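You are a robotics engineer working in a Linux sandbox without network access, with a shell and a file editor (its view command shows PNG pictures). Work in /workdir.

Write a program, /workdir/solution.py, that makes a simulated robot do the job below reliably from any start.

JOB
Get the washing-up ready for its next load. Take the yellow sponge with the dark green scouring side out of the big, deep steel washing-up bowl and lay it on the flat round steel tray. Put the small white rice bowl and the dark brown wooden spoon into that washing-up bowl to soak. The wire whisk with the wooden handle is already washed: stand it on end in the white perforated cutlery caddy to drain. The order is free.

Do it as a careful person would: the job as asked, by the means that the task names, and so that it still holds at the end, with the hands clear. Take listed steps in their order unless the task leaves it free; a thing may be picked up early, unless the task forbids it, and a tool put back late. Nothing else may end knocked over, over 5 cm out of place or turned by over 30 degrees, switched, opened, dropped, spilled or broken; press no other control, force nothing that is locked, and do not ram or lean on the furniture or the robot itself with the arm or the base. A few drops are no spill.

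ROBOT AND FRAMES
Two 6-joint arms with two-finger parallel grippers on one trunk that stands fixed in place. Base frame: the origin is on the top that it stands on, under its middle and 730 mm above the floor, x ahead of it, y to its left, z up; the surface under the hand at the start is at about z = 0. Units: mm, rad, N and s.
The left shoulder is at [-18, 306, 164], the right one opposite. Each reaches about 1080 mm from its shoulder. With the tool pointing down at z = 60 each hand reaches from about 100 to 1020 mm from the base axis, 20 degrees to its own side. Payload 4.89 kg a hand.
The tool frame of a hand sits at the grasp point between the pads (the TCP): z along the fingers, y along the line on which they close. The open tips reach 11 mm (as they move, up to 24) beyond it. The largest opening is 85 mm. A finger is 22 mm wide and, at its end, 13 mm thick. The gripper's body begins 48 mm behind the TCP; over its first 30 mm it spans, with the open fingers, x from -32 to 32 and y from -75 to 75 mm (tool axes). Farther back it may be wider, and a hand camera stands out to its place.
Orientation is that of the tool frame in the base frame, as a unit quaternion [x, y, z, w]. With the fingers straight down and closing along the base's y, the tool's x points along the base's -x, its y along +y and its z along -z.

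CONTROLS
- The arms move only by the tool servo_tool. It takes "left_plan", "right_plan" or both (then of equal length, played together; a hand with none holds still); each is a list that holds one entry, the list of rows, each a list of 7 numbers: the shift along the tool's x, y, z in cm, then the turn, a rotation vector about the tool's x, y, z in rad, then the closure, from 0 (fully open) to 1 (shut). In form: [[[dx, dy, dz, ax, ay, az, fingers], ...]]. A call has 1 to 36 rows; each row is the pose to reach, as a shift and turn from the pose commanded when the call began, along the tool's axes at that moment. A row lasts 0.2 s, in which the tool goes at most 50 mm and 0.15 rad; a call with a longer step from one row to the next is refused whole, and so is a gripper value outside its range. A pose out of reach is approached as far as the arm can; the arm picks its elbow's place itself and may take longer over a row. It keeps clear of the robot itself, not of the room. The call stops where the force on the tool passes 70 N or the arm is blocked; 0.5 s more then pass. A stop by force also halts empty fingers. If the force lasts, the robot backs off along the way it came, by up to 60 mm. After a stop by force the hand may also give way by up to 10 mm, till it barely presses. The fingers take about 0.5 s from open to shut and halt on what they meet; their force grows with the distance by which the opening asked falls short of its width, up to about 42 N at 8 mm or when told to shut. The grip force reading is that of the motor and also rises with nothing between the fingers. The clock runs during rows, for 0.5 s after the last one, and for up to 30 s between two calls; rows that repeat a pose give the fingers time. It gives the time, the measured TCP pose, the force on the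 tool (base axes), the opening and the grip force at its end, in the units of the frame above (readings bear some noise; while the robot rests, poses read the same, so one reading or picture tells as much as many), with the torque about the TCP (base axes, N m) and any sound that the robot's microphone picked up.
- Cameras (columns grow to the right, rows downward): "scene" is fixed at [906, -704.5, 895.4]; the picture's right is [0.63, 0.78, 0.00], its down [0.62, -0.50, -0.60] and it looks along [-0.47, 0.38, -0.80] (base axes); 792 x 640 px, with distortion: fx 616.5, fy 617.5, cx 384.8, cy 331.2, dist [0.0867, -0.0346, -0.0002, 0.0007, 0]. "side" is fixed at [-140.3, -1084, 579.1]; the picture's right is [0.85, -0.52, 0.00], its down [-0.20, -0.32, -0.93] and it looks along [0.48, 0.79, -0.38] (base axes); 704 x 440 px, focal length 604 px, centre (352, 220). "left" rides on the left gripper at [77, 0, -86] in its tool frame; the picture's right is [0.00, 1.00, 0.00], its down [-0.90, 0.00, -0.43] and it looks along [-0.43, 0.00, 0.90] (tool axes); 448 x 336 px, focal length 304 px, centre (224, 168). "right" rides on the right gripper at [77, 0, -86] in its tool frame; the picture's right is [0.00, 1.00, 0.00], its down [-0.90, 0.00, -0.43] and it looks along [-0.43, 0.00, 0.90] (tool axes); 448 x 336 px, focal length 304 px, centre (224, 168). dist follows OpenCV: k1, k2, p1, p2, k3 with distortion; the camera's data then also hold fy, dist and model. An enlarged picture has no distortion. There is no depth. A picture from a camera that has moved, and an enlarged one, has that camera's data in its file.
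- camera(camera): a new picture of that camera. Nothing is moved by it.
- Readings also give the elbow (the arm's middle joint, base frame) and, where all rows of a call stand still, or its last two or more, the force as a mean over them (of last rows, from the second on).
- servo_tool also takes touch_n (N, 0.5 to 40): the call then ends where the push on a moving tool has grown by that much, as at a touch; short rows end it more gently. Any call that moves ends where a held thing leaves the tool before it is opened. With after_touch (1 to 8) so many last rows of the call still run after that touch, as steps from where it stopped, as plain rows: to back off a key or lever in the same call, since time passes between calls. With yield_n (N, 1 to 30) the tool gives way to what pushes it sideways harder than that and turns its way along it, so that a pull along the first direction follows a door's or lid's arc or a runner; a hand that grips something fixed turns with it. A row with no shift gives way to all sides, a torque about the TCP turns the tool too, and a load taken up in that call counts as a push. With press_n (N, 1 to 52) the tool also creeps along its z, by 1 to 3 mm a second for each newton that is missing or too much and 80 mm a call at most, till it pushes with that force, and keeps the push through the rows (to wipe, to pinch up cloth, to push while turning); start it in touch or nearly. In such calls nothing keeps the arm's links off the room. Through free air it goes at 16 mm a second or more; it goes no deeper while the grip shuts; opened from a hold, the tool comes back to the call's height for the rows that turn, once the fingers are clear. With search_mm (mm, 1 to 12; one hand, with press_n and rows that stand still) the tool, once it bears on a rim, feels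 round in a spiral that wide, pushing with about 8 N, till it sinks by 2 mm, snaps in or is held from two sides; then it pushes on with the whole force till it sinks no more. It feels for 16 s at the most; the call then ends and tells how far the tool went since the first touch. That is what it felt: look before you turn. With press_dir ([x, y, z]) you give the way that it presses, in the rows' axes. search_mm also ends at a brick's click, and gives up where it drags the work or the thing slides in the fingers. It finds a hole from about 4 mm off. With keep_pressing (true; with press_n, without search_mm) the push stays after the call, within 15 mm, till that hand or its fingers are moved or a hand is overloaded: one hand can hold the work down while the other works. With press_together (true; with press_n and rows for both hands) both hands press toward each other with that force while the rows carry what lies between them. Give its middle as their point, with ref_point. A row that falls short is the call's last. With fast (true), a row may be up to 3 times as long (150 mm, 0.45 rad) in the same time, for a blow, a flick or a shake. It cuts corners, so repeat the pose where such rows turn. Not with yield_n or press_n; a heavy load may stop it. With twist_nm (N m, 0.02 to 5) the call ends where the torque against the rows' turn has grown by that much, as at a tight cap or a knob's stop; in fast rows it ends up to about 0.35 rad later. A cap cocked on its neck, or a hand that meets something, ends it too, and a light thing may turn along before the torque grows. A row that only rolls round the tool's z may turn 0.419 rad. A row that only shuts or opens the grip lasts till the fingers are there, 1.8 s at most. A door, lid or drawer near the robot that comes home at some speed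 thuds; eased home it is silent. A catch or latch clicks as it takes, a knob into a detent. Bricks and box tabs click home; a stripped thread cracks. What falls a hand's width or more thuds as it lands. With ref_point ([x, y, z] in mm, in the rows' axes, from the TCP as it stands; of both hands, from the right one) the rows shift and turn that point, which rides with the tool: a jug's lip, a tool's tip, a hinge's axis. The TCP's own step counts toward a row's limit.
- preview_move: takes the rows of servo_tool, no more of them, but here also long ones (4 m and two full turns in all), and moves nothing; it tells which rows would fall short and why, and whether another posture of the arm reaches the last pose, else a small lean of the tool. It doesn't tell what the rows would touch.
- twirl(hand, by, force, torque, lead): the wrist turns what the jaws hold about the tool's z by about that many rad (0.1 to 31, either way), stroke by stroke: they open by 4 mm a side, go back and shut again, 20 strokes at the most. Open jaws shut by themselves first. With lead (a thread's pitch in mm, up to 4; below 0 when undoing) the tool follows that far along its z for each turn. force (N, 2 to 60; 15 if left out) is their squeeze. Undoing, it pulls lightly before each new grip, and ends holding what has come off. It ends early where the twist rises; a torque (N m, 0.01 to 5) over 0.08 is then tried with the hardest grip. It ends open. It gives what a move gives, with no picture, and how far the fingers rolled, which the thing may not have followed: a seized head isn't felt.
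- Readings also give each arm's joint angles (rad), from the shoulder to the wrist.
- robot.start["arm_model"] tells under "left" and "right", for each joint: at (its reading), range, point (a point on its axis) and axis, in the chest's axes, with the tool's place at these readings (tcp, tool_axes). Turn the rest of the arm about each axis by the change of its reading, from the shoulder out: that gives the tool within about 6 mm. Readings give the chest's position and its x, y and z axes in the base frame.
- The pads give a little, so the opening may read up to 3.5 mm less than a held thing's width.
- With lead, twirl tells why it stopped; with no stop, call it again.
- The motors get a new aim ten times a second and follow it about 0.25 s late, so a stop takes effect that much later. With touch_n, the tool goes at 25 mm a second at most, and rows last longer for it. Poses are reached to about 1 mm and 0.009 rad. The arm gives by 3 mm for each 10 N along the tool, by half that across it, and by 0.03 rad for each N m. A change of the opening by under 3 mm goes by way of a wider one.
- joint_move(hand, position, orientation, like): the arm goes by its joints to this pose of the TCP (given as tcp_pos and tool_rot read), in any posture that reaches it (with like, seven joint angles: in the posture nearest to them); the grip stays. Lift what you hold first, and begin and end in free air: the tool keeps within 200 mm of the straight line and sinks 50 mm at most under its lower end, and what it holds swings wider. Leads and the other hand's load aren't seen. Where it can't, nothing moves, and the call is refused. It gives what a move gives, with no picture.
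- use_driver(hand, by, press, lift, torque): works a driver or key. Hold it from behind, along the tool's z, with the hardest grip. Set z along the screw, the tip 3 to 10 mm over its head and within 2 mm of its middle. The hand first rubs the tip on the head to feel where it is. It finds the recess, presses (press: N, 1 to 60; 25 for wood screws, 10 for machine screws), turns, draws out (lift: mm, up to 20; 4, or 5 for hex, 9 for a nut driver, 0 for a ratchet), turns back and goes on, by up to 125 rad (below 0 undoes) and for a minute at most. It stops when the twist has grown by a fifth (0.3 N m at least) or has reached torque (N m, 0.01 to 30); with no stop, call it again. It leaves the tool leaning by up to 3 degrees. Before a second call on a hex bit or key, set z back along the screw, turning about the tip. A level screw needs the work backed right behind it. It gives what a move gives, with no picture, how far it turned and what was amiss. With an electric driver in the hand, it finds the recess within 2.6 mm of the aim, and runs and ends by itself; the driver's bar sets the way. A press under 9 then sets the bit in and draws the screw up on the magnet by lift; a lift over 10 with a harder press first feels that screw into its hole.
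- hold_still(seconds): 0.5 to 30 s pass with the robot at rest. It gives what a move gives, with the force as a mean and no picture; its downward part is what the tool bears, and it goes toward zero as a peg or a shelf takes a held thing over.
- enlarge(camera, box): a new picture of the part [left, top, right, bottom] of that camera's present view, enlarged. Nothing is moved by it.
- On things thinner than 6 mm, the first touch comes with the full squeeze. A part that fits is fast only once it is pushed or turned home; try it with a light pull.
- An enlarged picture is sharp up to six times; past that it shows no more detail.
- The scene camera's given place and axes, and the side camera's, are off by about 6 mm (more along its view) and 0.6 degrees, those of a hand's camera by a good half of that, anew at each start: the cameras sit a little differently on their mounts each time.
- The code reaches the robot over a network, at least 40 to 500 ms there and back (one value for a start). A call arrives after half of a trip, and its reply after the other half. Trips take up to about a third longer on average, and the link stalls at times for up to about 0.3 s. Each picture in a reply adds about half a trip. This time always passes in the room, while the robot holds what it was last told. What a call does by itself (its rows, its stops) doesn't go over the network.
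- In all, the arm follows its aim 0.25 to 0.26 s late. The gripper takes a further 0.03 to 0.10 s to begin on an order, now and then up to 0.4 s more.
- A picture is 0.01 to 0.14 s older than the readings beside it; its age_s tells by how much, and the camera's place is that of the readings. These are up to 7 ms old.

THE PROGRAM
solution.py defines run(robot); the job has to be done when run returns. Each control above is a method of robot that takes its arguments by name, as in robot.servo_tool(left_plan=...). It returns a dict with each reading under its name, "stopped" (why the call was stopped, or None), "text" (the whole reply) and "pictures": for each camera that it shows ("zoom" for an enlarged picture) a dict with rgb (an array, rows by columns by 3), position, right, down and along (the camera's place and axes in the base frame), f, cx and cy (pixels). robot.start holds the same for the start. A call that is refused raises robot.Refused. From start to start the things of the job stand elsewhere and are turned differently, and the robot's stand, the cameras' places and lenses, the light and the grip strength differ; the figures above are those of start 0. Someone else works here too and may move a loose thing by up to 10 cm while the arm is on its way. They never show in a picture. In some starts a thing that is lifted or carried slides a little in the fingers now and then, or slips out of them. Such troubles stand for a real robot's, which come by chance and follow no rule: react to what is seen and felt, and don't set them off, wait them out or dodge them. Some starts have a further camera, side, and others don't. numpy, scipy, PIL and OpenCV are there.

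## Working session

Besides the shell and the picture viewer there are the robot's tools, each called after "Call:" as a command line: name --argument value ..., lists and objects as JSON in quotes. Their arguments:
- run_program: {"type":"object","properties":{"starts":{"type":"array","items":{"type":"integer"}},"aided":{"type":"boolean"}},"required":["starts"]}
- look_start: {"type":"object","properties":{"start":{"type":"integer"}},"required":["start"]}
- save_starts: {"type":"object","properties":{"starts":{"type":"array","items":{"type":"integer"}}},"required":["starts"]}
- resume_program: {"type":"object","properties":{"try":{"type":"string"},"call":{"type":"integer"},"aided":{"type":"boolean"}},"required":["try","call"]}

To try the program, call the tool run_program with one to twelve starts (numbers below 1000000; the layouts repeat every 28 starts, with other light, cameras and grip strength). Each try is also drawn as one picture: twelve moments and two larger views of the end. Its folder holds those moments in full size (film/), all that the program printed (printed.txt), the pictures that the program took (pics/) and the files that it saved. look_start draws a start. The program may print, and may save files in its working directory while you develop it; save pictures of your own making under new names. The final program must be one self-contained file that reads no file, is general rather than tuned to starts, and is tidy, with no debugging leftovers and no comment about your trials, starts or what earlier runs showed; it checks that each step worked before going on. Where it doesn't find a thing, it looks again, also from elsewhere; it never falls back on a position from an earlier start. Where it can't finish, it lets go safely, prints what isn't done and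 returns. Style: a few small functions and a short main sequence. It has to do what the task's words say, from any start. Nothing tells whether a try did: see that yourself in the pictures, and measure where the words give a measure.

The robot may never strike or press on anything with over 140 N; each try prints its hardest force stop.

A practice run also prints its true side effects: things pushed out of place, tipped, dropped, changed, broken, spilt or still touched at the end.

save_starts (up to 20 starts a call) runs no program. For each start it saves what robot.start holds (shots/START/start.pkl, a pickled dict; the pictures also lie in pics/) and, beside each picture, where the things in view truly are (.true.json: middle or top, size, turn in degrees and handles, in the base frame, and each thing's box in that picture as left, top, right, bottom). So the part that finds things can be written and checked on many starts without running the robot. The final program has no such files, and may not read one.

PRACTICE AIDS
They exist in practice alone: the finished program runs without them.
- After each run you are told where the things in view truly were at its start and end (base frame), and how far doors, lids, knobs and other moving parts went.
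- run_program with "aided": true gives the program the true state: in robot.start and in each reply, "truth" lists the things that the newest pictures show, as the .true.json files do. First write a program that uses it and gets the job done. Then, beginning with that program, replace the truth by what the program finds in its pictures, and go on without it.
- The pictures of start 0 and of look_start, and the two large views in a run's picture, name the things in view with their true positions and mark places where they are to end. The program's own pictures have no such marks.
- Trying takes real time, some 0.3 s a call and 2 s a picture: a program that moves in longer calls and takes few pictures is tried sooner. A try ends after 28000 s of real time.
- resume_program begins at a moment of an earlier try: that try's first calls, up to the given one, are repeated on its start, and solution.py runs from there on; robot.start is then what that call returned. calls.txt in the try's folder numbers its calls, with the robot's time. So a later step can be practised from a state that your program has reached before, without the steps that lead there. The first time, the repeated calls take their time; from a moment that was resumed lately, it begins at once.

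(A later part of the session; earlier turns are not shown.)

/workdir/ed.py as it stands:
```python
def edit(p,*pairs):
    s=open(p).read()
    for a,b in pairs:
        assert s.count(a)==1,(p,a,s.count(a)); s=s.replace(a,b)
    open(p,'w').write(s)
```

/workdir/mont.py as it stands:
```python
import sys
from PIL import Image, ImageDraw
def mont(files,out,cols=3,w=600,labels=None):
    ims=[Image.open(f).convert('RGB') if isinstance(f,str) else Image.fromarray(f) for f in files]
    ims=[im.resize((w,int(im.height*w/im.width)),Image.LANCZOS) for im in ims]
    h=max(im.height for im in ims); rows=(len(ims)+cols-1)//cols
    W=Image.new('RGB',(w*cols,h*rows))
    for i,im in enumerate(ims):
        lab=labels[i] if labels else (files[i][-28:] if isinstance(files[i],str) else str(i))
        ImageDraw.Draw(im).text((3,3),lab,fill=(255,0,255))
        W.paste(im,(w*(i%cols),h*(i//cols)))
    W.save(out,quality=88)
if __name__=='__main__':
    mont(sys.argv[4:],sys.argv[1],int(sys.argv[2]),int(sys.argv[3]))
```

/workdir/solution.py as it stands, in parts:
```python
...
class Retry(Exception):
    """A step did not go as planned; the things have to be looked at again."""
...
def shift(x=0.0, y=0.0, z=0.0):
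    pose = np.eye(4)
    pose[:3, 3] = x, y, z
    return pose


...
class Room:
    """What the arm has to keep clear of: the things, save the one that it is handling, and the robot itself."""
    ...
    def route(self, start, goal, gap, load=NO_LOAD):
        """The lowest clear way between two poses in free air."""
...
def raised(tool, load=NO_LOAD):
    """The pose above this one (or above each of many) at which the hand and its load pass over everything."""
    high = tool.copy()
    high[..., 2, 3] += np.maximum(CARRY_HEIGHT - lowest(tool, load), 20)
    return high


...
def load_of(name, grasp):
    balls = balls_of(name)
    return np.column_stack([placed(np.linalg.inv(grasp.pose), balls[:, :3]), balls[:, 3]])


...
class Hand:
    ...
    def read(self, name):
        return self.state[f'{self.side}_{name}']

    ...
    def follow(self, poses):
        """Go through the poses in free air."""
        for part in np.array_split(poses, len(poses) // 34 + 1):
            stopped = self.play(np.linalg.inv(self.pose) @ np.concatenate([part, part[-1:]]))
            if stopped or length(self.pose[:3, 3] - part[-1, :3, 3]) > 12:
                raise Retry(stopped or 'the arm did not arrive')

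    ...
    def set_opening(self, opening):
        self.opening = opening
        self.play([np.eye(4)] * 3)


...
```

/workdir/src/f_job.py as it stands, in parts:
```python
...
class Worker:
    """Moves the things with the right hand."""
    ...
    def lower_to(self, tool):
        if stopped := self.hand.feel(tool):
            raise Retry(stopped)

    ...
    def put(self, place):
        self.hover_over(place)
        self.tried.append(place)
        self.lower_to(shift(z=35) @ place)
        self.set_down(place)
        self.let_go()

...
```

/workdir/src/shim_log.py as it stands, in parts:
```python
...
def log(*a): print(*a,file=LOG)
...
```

```bash
cd /workdir && cat src/d_see.py src/d2_col.py src/e_hand.py; cat src/shim_drop.py; cat mk.sh
```

```text
# ---------------------------------------------------------------- what the hand's camera shows

CAMERA = frame((77, 0, -86), Y, np.array([-0.43, 0, 0.902]))
MOUNT_ERRORS = np.array(list(product(range(-13, 14), repeat=3)))
CELL = 2.0
AREA = np.dstack(np.meshgrid(CELL * np.arange(576) - 200, CELL * np.arange(640) - 860))


class View:
    """A picture from the hand, with its colours taken relative to the table's and the robot itself left out."""

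    def __init__(self, picture, mount_error, gap):
        given = frame(np.array(picture['position']), np.array(picture['right']), np.array(picture['along']))
        self.tool, self.axes, self.focal = given @ np.linalg.inv(CAMERA), given[:3, :3].T, picture['f']
        self.eye = given[:3, 3] + self.tool[:3, :3] @ mount_error
        self.middle = np.array([picture['cx'], picture['cy']]) - 0.5
        rgb = picture['rgb'].astype(np.float32)
        pixels = (np.dstack(np.indices(rgb.shape[:2])[::-1]) - self.middle) / self.focal
        self.rays = unit(np.dstack([pixels, np.ones(rgb.shape[:2])]) @ self.axes)
        self.open = np.ones(rgb.shape[:2], bool)
        for *centre, radius in robot_balls(self.tool, gap) - (*self.eye, 0):
            if length(centre) > radius + 20:
                self.open &= self.rays @ centre < np.sqrt(dot(centre, centre) - radius ** 2)
        self.inner = cv2.erode(self.open.astype(np.uint8), np.ones((5, 5)), borderValue=0) > 0
        grey = self.open & (np.ptp(rgb, axis=2) < 0.2 * rgb[..., 1])
        self.rgb = rgb / (np.median(rgb[grey], axis=0) if grey.any() else np.float32(150))
        self.light = np.log(self.rgb.mean(axis=2) + 0.2)

    def project(self, points):
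        """Pixels, and how many pixels a millimetre spans there."""
        local = (points - self.eye) @ self.axes.T
        scale = self.focal / np.maximum(local[..., 2], 1)
        return self.middle + local[..., :2] * scale[..., None], scale

    def outside(self, pixels, centres, radii):
        """How far, in mm, each pixel lies outside the outline of some balls."""
        spots, scale = self.project(centres)
        return ((length(pixels[:, None] - spots) + 0.5) / scale - radii).min(axis=1)

    def on_level(self, rays, height):
        return self.eye + rays * (height - self.eye[2]) / np.minimum(rays[..., 2:], -0.05)

    def from_above(self, image, height):
        """An image of this view as a map of the area at this height."""
        lens = np.array([[self.focal, 0, self.middle[0]], [0, self.focal, self.middle[1]], Z])
        grid = np.column_stack([CELL * X, CELL * Y, np.r_[AREA[0, 0], height] - self.eye])
        return cv2.warpPerspective(image.astype(np.float32), lens @ self.axes @ grid, AREA.shape[1::-1],
                                   flags=cv2.INTER_LINEAR | cv2.WARP_INVERSE_MAP)

    def sample(self, image, points):
        pixels = self.project(points)[0].astype(np.float32).reshape(-1, points.shape[-2], 2)
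        return cv2.remap(np.asarray(image, np.float32), pixels, None, cv2.INTER_LINEAR).reshape(points.shape[:-1])

    def share_shown(self, pose, points):
        return self.sample(self.inner, placed(pose, points)).mean()


def robot_balls(tool, gap):
    """Balls (base frame) that cover what the camera can see of the robot."""
    fingers = [(x, s * (gap / 2 + 5 + 0.3 * back), tip_reach(gap) - 4 - back, 9 + 0.2 * back)
               for s, x, back in product((-1, 1), (-7, 0, 7), range(0, 60, 6))]
    hand = np.vstack([fingers, hand_balls(gap)[12:29] + (0, 0, 0, 6)])
    side, elbow = (part[0] for part in skeleton(joints_of(tool[None]))[:2])
    body = [(*point, radius) for a, b, radius in MAST + own_links(side, elbow) if np.isfinite(b).all()
            for point in np.linspace(a, b, int(2 * length(b - a) / radius) + 2)]
    return np.vstack([np.column_stack([placed(tool, hand[:, :3]), hand[:, 3]]), body])


def mount_scores(picture):
    """How well each offset of the camera from its given place fits the edges of the fully open pads."""
    view = View(picture, np.zeros(3), 85)
    edges = [((9, 42.5, 11), (-9, 42.5, 11), -Y), ((-11, 42.5, 8), (-11, 42.5, -22), -Y),
             ((11, 44, 11), (11, 48, 11), Z), ((11, 44, 8), (11, 44, -22), Y)]
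    sides = [np.vstack([(np.linspace(a, b, 8) + step * across) * (1, finger, 1)
                        for (a, b, across), finger in product(edges, (-1, 1))]) for step in (0.7, -0.7)]
    image = np.log(cv2.GaussianBlur(view.rgb.mean(axis=2), (0, 0), 0.8) + 0.1)
    bright, dark = (view.sample(image, placed(view.tool, points - MOUNT_ERRORS[:, None])) for points in sides)
    return np.tanh(2 * (bright - dark)).sum(axis=1)


# ---------------------------------------------------------------- finding the vessels by their rims

# For each height, the radii of the edges there, below 0 where it gets darker outward; and the match that counts.
RIMS = {'basin': {137: (146, 154, -160, 164)}, 'tray': {40: (-132, 140, -147), 4: (-51, 56, -93)},
        'caddy': {106: (3, -11)}, 'bowl': {60: (63.5, -68)}, 'jug': {144: (59,), 3: (-38, 42)}}
MATCH_NEEDED = {'basin': 0.4, 'tray': 0.35, 'caddy': 0.5, 'bowl': 0.36, 'jug': 0.5}


def slopes(image):
    """The slope at each pixel as a complex number, with all clear edges counting the same."""
    slope = cv2.Sobel(image, cv2.CV_32F, 1, 0) + np.complex64(1j) * cv2.Sobel(image, cv2.CV_32F, 0, 1)
    return slope / np.hypot(np.abs(slope), np.float32(0.15))


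@cache
def rim_spectrum(name, height, yaw):
    cells = np.fft.ifftshift(AREA - AREA[len(AREA) // 2, AREA.shape[1] // 2], axes=(0, 1))
    radius = radius_round(cells @ turn(Z, yaw)[:2, :2], CORES.get(name, 0)).astype(np.float32)
    weight = sum(np.sign(edge) * np.exp(-((radius - abs(edge)) / 1.6) ** 2) for edge in RIMS[name][height])
    return fft2((slopes(radius) * weight / np.abs(weight).sum()).astype(np.complex64)).conj()


def find_vessel(view, name, known):
    """Its pose and how sure that is, from 1 up. A part of the rim will do where the vessel was known to stand."""
    yaws, spectra = range(0, 90, 6) if name in CORES else [0], 0
    for height in RIMS[name]:
        blur = max(0.3 * CELL * view.focal / max(view.eye[2] - height, 60), 0.4)
        level = view.from_above(cv2.GaussianBlur(view.light, (0, 0), blur), height)
        plain = view.from_above(view.open & (np.ptp(view.rgb, axis=2) < 0.3), height)
        edges = fft2(slopes(level) * (cv2.blur(plain, (3, 3)) > 0.99))
        spectra += edges * np.array([rim_spectrum(name, height, yaw) for yaw in yaws])
    matches = ifft2(spectra).real / len(RIMS[name])
    turned, row, column = np.unravel_index(matches.argmax(), matches.shape)
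    pose, sureness = shift(*AREA[row, column]) @ turn(Z, yaws[turned]), matches.max() / MATCH_NEEDED[name]
    if known is not None and length((pose - known)[:3, 3]) < 12:
        sureness *= 2.5 if name == 'bowl' else 1.5
    return pose, sureness


# ---------------------------------------------------------------- finding the other things by their colours

# How a thing can lie: its middle's height, its top's, its roll, and the least and most length and width it shows.
WAYS_TO_LIE = {'sponge': [(41, 77, 0, (100, 150), (22, 90)), (17, 34, -90, (95, 150), (55, 100))],
               'spoon': [(3, 4, 0, (110, 260), (18, 50))], 'whisk': [(8.5, 9, 0, (64, 125), (11, 32))]}
MISFIT_ALLOWED = {'sponge': 0.9, 'spoon': 0.7, 'whisk': 0.7}
NEAR = {'sponge': 10, 'spoon': 35, 'whisk': 35}


@cache
def coloured_part(name):
    """Balls (x, y, z, radius) that outline the part of a thing that is told by its colour."""
    if name == 'sponge':
        grid = np.array(list(product(*(np.linspace(-1, 1, count) for count in (21, 4, 13)))))
        angle, radius, z = (grid[(np.abs(grid) == 1).sum(axis=1) > 1] * (0.428, 11, 33.5) + 132 * Y).T
        return np.column_stack([radius * np.sin(angle), radius * np.cos(angle) - 132, z, np.full(len(z), 3)])
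    z, radius = {'spoon': ((5, 130, 154, 165, 176, 190), (5.7, 3.5, 4, 12, 15.5, 11)),
                 'whisk': ((6, 20, 60, 81), (7.5, 8.5, 8.5, 6))}[name]
    return np.array([(0, 0, h, np.interp(h, z, radius)) for h in np.arange(z[0], z[-1] + 1, 3)])


def colour_masks(view, name):
    """Where the picture has the colour of a thing, from faintly (as under water) to clearly."""
    light = np.log(cv2.GaussianBlur(view.rgb, (0, 0), 0.6) + 0.1)
    red, yellow = light[..., 0] - light[..., 1], light[..., 1] - light[..., 2]
    if name == 'cup':
        tint, levels = yellow, [1.1]
    elif name == 'sponge':
        tint = np.maximum(-red, yellow / 2) * ((red < 0.1) & (yellow > 0.03) & (yellow < 1.1))
        levels = [0.1, 0.15, 0.22]
    else:
        tint = red * ((yellow > 0.53 * red) == (name == 'whisk'))
        levels = [0.02, 0.045] * (name == 'spoon') + [0.09, 0.16, 0.26]
    return [((tint > level) & view.open).astype(np.uint8) for level in levels]


class Patch:
    """The outline, or a part of it, of an area of a thing's colour in a view."""

    def __init__(self, view, mask, contour):
        self.view, self.mask, self.rays = view, mask, view.rays[contour[:, 1], contour[:, 0]]
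        outline = contour[view.inner[contour[:, 1], contour[:, 0]]]
        self.outline, self.whole = outline[::len(outline) // 90 + 1], len(outline) == len(contour)

    @cached_property
    def away(self):
        return cv2.distanceTransform(self.view.open & (1 - self.mask), cv2.DIST_L2, 3)

    def rectangle(self, height):
        """The pose, the length and the width of a level rectangle round it."""
        middle, sizes, degrees = cv2.minAreaRect(self.view.on_level(self.rays, height)[:, :2].astype(np.float32))
        return shift(*middle) @ turn(Z, degrees + 90 * np.argmax(sizes)), max(sizes), min(sizes)

    def misfits(self, centres, radii):
        """How far its outline is from that of some balls, and how far each ball lies from the colour."""
        scale = self.view.project(centres)[1]
        distances = self.view.outside(self.outline, centres, radii), self.view.sample(self.away, centres) / scale
        return np.concatenate(distances) / (1 + 1 / scale.mean())


def contours_in(mask):
    contours = cv2.findContours(mask, cv2.RETR_EXTERNAL, cv2.CHAIN_APPROX_NONE)[0]
    return [contour[:, 0] for contour in contours if cv2.contourArea(contour) > 120]


def patches_of(view, name):
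    patches = (Patch(view, mask, contour) for mask in colour_masks(view, name) for contour in contours_in(mask))
    return [patch for patch in patches if len(patch.outline) > 20]


def patches_near(view, name, pose):
    """For each strength of the colour, all the outlines that run close to a thing at this pose."""
    balls = coloured_part(name)
    for mask in colour_masks(view, name):
        points = np.vstack([np.zeros((0, 2), int), *contours_in(mask)])
        patch = Patch(view, mask, points[view.outside(points, placed(pose, balls[:, :3]), balls[:, 3]) < NEAR[name]])
        if len(patch.outline) > 30:
            yield patch


def centre_of(name, pose):
    return placed(pose, coloured_part(name)[:, :3]).mean(axis=0) if name in WAYS_TO_LIE else pose[:3, 3]


def fitted(name, pose, patch, leeway):
    """The pose near this one that fits the patch best, and how good the fit is, from 1 up.
    The leeway is for shifts (mm) and turns (degrees) along the base's axes."""
    balls, pivot = coloured_part(name), centre_of(name, pose)

    def moved(change):
        step = change * leeway
        return shift(*pivot + step[:3]) @ turn(step[3:], 1) @ shift(*-pivot) @ pose

    def misfits(change):
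        return np.r_[patch.misfits(placed(moved(change), balls[:, :3]), balls[:, 3]), change]

    best = least_squares(misfits, np.zeros(6), lambda change: approx_fprime(change, misfits, 0.3 / np.array(leeway)),
                         loss='soft_l1', max_nfev=15, ftol=0.01)
    return moved(best.x), MISFIT_ALLOWED[name] * len(patch.outline) / (2 * best.cost + 1)


def lying_poses(name, patch):
    """Ways in which the thing could lie on a level surface to give the patch."""
    for height, top, roll, lengths, widths in WAYS_TO_LIE[name]:
        level, long, wide = patch.rectangle(top)
        if lengths[0] < long < lengths[1] and widths[0] < wide < widths[1]:
            lying = turn(X, roll) if name == 'sponge' else frame(-coloured_part(name)[:, 2].mean() * X, Z, X)
            yield from (level @ turn(Z, flip) @ shift(z=height) @ lying for flip in (0, 180))


def wires_shown(view, whisk):
    """How much more of fine lines there is where the whisk's wires would be than beside them."""
    across, along = np.meshgrid(np.arange(-24, 25, 1.5), np.arange(90, 172, 2))
    points = placed(whisk, np.dstack([0 * along, across, along]))
    lines = np.tanh(np.abs(np.diff(view.sample(view.light, points), 2)) / 0.08)
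    inside = (np.abs(across) <= np.interp(along, (104, 135), (3, 10)))[:, 1:-1]
    return (lines[inside].mean() - lines[~inside].mean()) * (view.sample(view.inner, points).mean() > 0.8)


def surest(sightings):
    return max(sightings, key=lambda sighting: sighting[1], default=(None, 0))


def sightings_anywhere(view, name):
    """Where the whole thing shows, each with how sure that is."""
    for patch in patches_of(view, name):
        for guess in lying_poses(name, patch):
            pose, sureness = fitted(name, guess, patch, (30, 30, 0.05, 0.05, 0.05, 20))
            wires = wires_shown(view, pose) / 0.07 if name == 'whisk' else 1
            if min(sureness, wires) >= 1 and view.share_shown(pose, coloured_part(name)[:, :3]) > 0.9:
                yield pose, sureness * wires


def sightings_near(view, name, known):
    """The same where it was known to lie, for which a part of it and a looser fit will do."""
    for patch in patches_near(view, name, known):
        pose, sureness = fitted(name, known, patch, (2, 2, 0.05, 0.05, 0.05, 2))
        if length(placed(pose - known, coloured_part(name)[:, :3])).max() < 15:
            yield pose, 2 * sureness


def handle_shows_in(view, caddy):
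    """Whether the view looks down into the caddy and the whisk's handle shows in its opening."""
    rim = ((view.on_level(view.rays, 107) - caddy[:3, 3]) @ caddy[:3, :3])[..., :2]
    handle = colour_masks(view, 'whisk')[0] & (radius_round(rim, CORES['caddy']) < 11)
    return unit(view.eye - caddy[:3, 3])[2] > 0.96 and handle.sum() * (view.eye[2] / view.focal) ** 2 > 100


def find(view, name, things):
    """Where the view shows a thing, and how sure that is; less than 1 does not count."""
    if name in RIMS:
        return find_vessel(view, name, things.get(name))
    if name == 'cup':
        boxes = (patch.rectangle(70) for patch in patches_of(view, name) if patch.whole)
        return surest([(pose, 2 * wide / long) for pose, long, wide in boxes if 55 < wide < long < 170])
    if name == 'whisk' and 'caddy' in things and handle_shows_in(view, things['caddy']):
        return things['caddy'], np.inf
    pose, sureness = surest(sightings_anywhere(view, name))
    return surest(sightings_near(view, name, things[name])) if pose is None and name in things else (pose, sureness)


# ---------------------------------------------------------------- moving the hand

class Hand:
    """One arm, with its latest readings."""

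    def __init__(self, robot, side):
        self.robot, self.side, self.state, self.opening = robot, side, robot.start, 85

    def read(self, name):
        return self.state[f'{self.side}_{name}']

    @property
    def pose(self):
        pose = shift(*self.read('tcp_pos'))
        pose[:3, :3] = Rotation.from_quat(self.read('tool_rot')).as_matrix()
        return pose

    def holds_something(self):
        return self.read('finger_gap') > 1.2 and self.read('gripper_force') > 3

    def play(self, steps, **stops):
        """One call: poses in the tool's own axes. Returns why it stopped early, or None."""
        steps = np.asarray(steps)
        rows = np.column_stack([steps[:, :3, 3] / 10, Rotation.from_matrix(steps[:, :3, :3]).as_rotvec(),
                                np.full(len(steps), 1 - self.opening / 85)])
        try:
            self.state = self.robot.servo_tool(**{f'{self.side}_plan': [rows.tolist()]}, **stops)
        except self.robot.Refused as refusal:
            raise Retry(f'a move was refused: {refusal}') from refusal
        return self.state['stopped']

    def follow(self, poses):
        """Go through the poses in free air."""
        for part in np.array_split(poses, len(poses) // 34 + 1):
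            stopped = self.play(np.linalg.inv(self.pose) @ np.concatenate([part, part[-1:]]))
            if stopped or length(self.pose[:3, 3] - part[-1, :3, 3]) > 12:
                raise Retry(stopped or 'the arm did not arrive')

    def go(self, goal, step=20.0):
        self.follow(straight(self.pose, goal, step))

    def feel(self, goal, force=4, step=5.0):
        """Go gently toward the goal. Returns what stopped the hand on the way, or None."""
        poses = straight(self.pose, goal, step)
        for part in np.array_split(poses, len(poses) // 36 + 1):
            if stopped := self.play(np.linalg.inv(self.pose) @ part, touch_n=force):
                return stopped
        return None

    def set_opening(self, opening):
        self.opening = opening
        self.play([np.eye(4)] * 3)

DROPPED=set(); _put0=Worker.put
def _put(self,place):
    if self.held in DROPPED: return _put0(self,place)
    DROPPED.add(self.held); load=load_of(self.held,self.grasp)
    way=Room(self.things,self.held).route(self.hand.pose,raised(place,load),self.grasp.gap,load)
    share=np.random.default_rng(int(abs(place[0,3])*1000)).uniform(0.1,0.8)
    self.hand.follow(way[:int(len(way)*share)+1]); log('** DROP',self.held,round(share,2),self.hand.read('tcp_pos'))
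    self.hand.set_opening(self.grasp.gap+10)
    raise Retry('test drop')
Worker.put=_put
#!/bin/sh
cd /workdir; python3 build.py a_geom b_arm c_plan d_see d2_col e_hand f_job "$@"; python3 -m py_compile solution.py
```

```bash
cd /workdir && ls; ls tries 2>/dev/null | tail -5; d=$(ls -d */042_start1018 2>/dev/null || ls -d 042_start1018); echo $d; cat $d/printed.txt | head -40; ls $d/pics | head -100 | tr '\n' ' '
```

```text
__pycache__
binds.py
bplan.py
build.py
colshow.py
colsum.py
coltest.py
data.py
dev.py
drawhard.py
ed.py
hard.pkl
hard2.pkl
hard2.py
hard3.py
hard4.py
hardcases.py
lk.py
ll.sh
mk.sh
mont.py
movetest.py
neartest.py
old
pics
pl.sh
plantest.py
pt.py
rimtest.py
runs
seesum.py
seetest.py
shots
sm.sh
solution.py
src
start0
summ.py
summ2.py
wh.sh
why.sh
wplan.py
wplan2.py
runs/042_start1018
spoon: stopped in row 11 (right hand): the held thing left the tool; the commanded pose is now the measured one
spoon: stopped in row 24 (right hand): the force on the tool changed by as much as was asked; the commanded pose now lies on the row's line, as far along as the tool got
spoon: the spoon is nowhere to be seen
bowl: the bowl has moved
spoon: the spoon is nowhere to be seen
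spoon: the spoon is nowhere to be seen
Not done: spoon
000_left.json 000_left.png 000_right.json 000_right.png 000_scene.json 000_scene.png 000_side.json 000_side.png 004_right.json 004_right.png 007_right.json 007_right.png 010_right.json 010_right.png 013_right.json 013_right.png 015_right.json 015_right.png 018_right.json 018_right.png 020_right.json 020_right.png 023_right.json 023_right.png 026_right.json 026_right.png 032_right.json 032_right.png 050_right.json 050_right.png 053_right.json 053_right.png 055_right.json 055_right.png 059_right.json 059_right.png 065_right.json 065_right.png 074_right.json 074_right.png 076_right.json 076_right.png 080_right.json 080_right.png 086_right.json 086_right.png 100_right.json 100_right.png 103_right.json 103_right.png 105_right.json 105_right.png 107_right.json 107_right.png 109_right.json 109_right.png 112_right.json 112_right.png 114_right.json 114_right.png 116_right.json 116_right.png 119_right.json 119_right.png 121_right.json 121_right.png 123_right.json 123_right.png 126_right.json 126_right.png 128_right.json 128_right.png 130_right.json 130_right.png 133_right.json 133_right.png 135_right.json 135_right.png 137_right.json 137_right.png 140_right.json 140_right.png 142_right.json 142_right.png 144_right.json 144_right.png 148_right.json 148_right.png 150_right.json 150_right.png 153_right.json 153_right.png 156_right.json 156_right.png 160_right.json 160_right.png 162_right.json 162_right.png 165_right.json 165_right.png 
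```

```bash
cd /workdir && d=runs/042_start1018/pics; python3 mont.py /tmp/m.png 3 448 $d/074_right.png $d/076_right.png $d/080_right.png $d/086_right.png $d/105_right.png $d/107_right.png; sed -n 72,106p runs/042_start1018/calls.txt | cut -c1-150
```

```text
72 239.6 s servo_tool
73 242.7 s servo_tool
74 244.4 s servo_tool
75 247.3 s servo_tool
76 251.4 s servo_tool
77 251.8 s camera
78 258.8 s servo_tool
79 259.1 s camera
80 263.1 s servo_tool
81 263.5 s camera
82 267.1 s servo_tool
83 267.5 s camera
84 271.1 s servo_tool
85 271.4 s camera
86 275.6 s servo_tool
87 276.1 s camera
88 280.9 s servo_tool
89 281.3 s camera
90 286.0 s servo_tool
91 286.4 s camera
92 291.0 s servo_tool
93 291.4 s camera
94 296.7 s servo_tool
95 297.1 s camera
96 302.9 s servo_tool
97 303.2 s camera
98 308.8 s servo_tool
99 309.2 s camera
100 314.4 s servo_tool
101 314.8 s camera
102 318.7 s servo_tool
103 319.1 s camera
104 325.5 s servo_tool
105 326.0 s camera
106 332.7 s servo_tool
```

View /tmp/m.png

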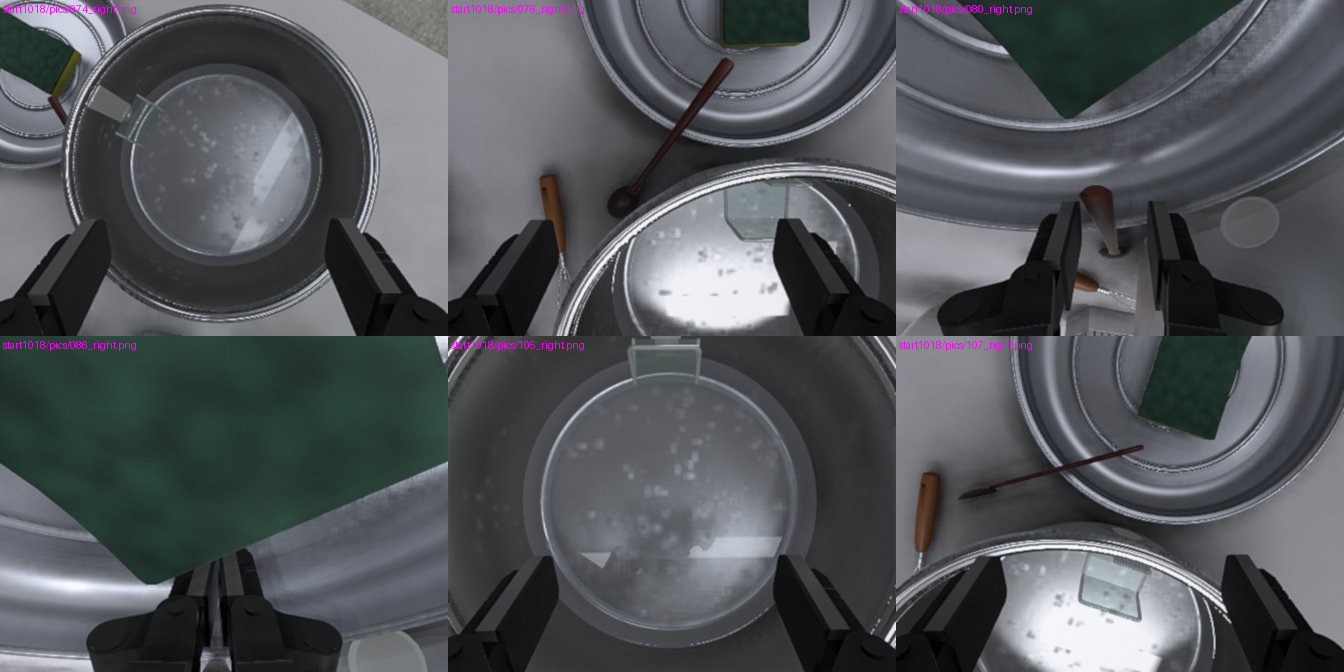

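```bash
cd /workdir && python3 - <<'E'
from ed import edit
edit('src/f_job.py',("        self.lower_to(shift(z=35) @ place)\n","        self.lower_to(shift(z=90 if self.held == 'spoon' else 35) @ place)\n"))
E
cat src/shim_log.py; cat ll.sh sm.sh why.sh
cat > src/shim_drop2.py <<'E'

DROPPED=Counter(); _put0=Worker.put
def _put(self,place):
    if DROPPED[self.held]>={'spoon':3,'whisk':2}.get(self.held,0): return _put0(self,place)
    DROPPED[self.held]+=1; load=load_of(self.held,self.grasp)
    way=Room(self.things,self.held).route(self.hand.pose,raised(place,load),self.grasp.gap,load)
    share=np.random.default_rng(int(abs(place[0,3])*1000)+DROPPED[self.held]).uniform(0.05,0.55)
    self.hand.follow(way[:int(len(way)*share)+1]); log('** DROP',self.held,round(share,2),self.hand.read('tcp_pos'))
    self.hand.set_opening(self.grasp.gap+10)
    raise Retry('test drop')
Worker.put=_put
E
./mk.sh shim_log shim_drop2 && wc -l solution.py
```

```text
import json,time as _time
LOG=open('log.txt','w',buffering=1); RECORD=open('looks.jsonl','w',buffering=1)
def log(*a): print(*a,file=LOG)
_play=Hand.play
def _logged(self,steps,**k):
    r=_play(self,steps,**k); log('  ',self.state['time'],len(steps),k or '',self.read('tcp_pos'),'F',self.read('contact_force'),'gap',self.read('finger_gap'),self.read('gripper_force'),(r or '')[:90],[l for l in self.state['text'].split('\n') if 'sound' in l or 'heard' in l] or ''); return r
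Hand.play=_logged
def brief(name,p): return f"{centre_of(name,p).round().astype(int).tolist()} yaw {np.degrees(np.arctan2(*p[1::-1,2 if name in HALF_THICKNESS else 0])):.0f}"
_find=find; PIC=[0]
def find(view,name,things):
    p,s=_find(view,name,things)
    if s>=1 or name in WANT: log(f'      see {name} {s:.1f}',brief(name,p) if p is not None else '')
    return p,s
WANT=set()
_snap=Observer.snap
def snap(self):
    p=_snap(self); PIC[0]+=1; log(f'    PIC {PIC[0]}',np.round(p['position']),'mount',MOUNT_ERRORS[self.mount_votes.argmax()])
    print(json.dumps(dict(gap=self.hand.read('finger_gap'),mount=MOUNT_ERRORS[self.mount_votes.argmax()].tolist(),things={k:v.round(3).tolist() for k,v in self.things.items()})),file=RECORD)
    return p
Observer.snap=snap
def _wrap(cls,fn):
    f=getattr(cls,fn)
    def g(self,*a):
        log('==',fn,*[x for x in a if isinstance(x,(str,int))])
        if fn in('locate','confirm'): WANT.clear(); WANT.add(a[0])
        try: return f(self,*a)
        except Retry as e: log('!! RETRY in',fn,e); raise
    setattr(cls,fn,g)
for _f in ('locate','confirm'): _wrap(Observer,_f)
for _f in ('advance','take','put','drag','recover'): _wrap(Worker,_f)
def _plan(f):
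    def g(name,things,tried):
        t=_time.process_time(); p=f(name,things,tried)
        log('  PLAN',f.__name__,name,f'{p.cost:.0f}',p.grasp and (p.grasp.pose[:3,3].round().tolist(),p.grasp.gap,'skew',round(np.degrees(np.arcsin(p.grasp.twist[2,1]))),round(float(p.grasp.cost)),'tilt',round(np.degrees(np.arccos(-(things[name]@p.grasp.pose)[2,2]))),p.end[:3,3].round().tolist()),f'{_time.process_time()-t:.1f}s'); return p
    return g
plan_carry=_plan(plan_carry); plan_drag=_plan(plan_drag)
#!/bin/bash
sed -e "s/; the commanded pose.*//" -e "s/the force on the tool changed by.*/TOUCH/" -e "s/ (right hand)//" -e "s/\.0\b//g" -e "s/'touch_n': //" -e "s/  */ /g" $1/log.txt | cut -c1-${2:-200}
#!/bin/bash
# compact summary of runs: plans, retries, failed looks
for d in /workdir/runs/$1*; do echo "-- $(basename $d): pics $(grep -c 'PIC' $d/log.txt)"; ./ll.sh $d 400 | awk '/PLAN/{printf "%s:%s=%s ", substr($2,6),$3,$4} /^== locate/{n=$3;k=0} /PIC/{k++} /^== (advance|take|drag)/{ if(k>1 && n!="") printf "[%s looks %d] ",n,k; n=""} /RETRY in advance/{sub(/.*advance /,""); printf "!(%s) ",substr($0,1,45); n=""} /sound|heard/{printf "SOUND "} END{if(k>1&&n!="") printf "[%s looks %d] ",n,k; print ""}'; done
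#!/bin/bash
# for each retry: the sightings before and after
for d in /workdir/runs/$1*; do ./ll.sh $d 200 | awk -v d=$(basename $d) '/^== advance/{n=$3} $1=="see" && $2==n {last2=last; last=$0; if(w){print "     after:",$0; w=0}} /gap/{g=$0} /RETRY in advance/{print d, $0; print "     before:",last2,"|",last; print "     ",g; w=1}' | cut -c1-170; done
1161 solution.py
```

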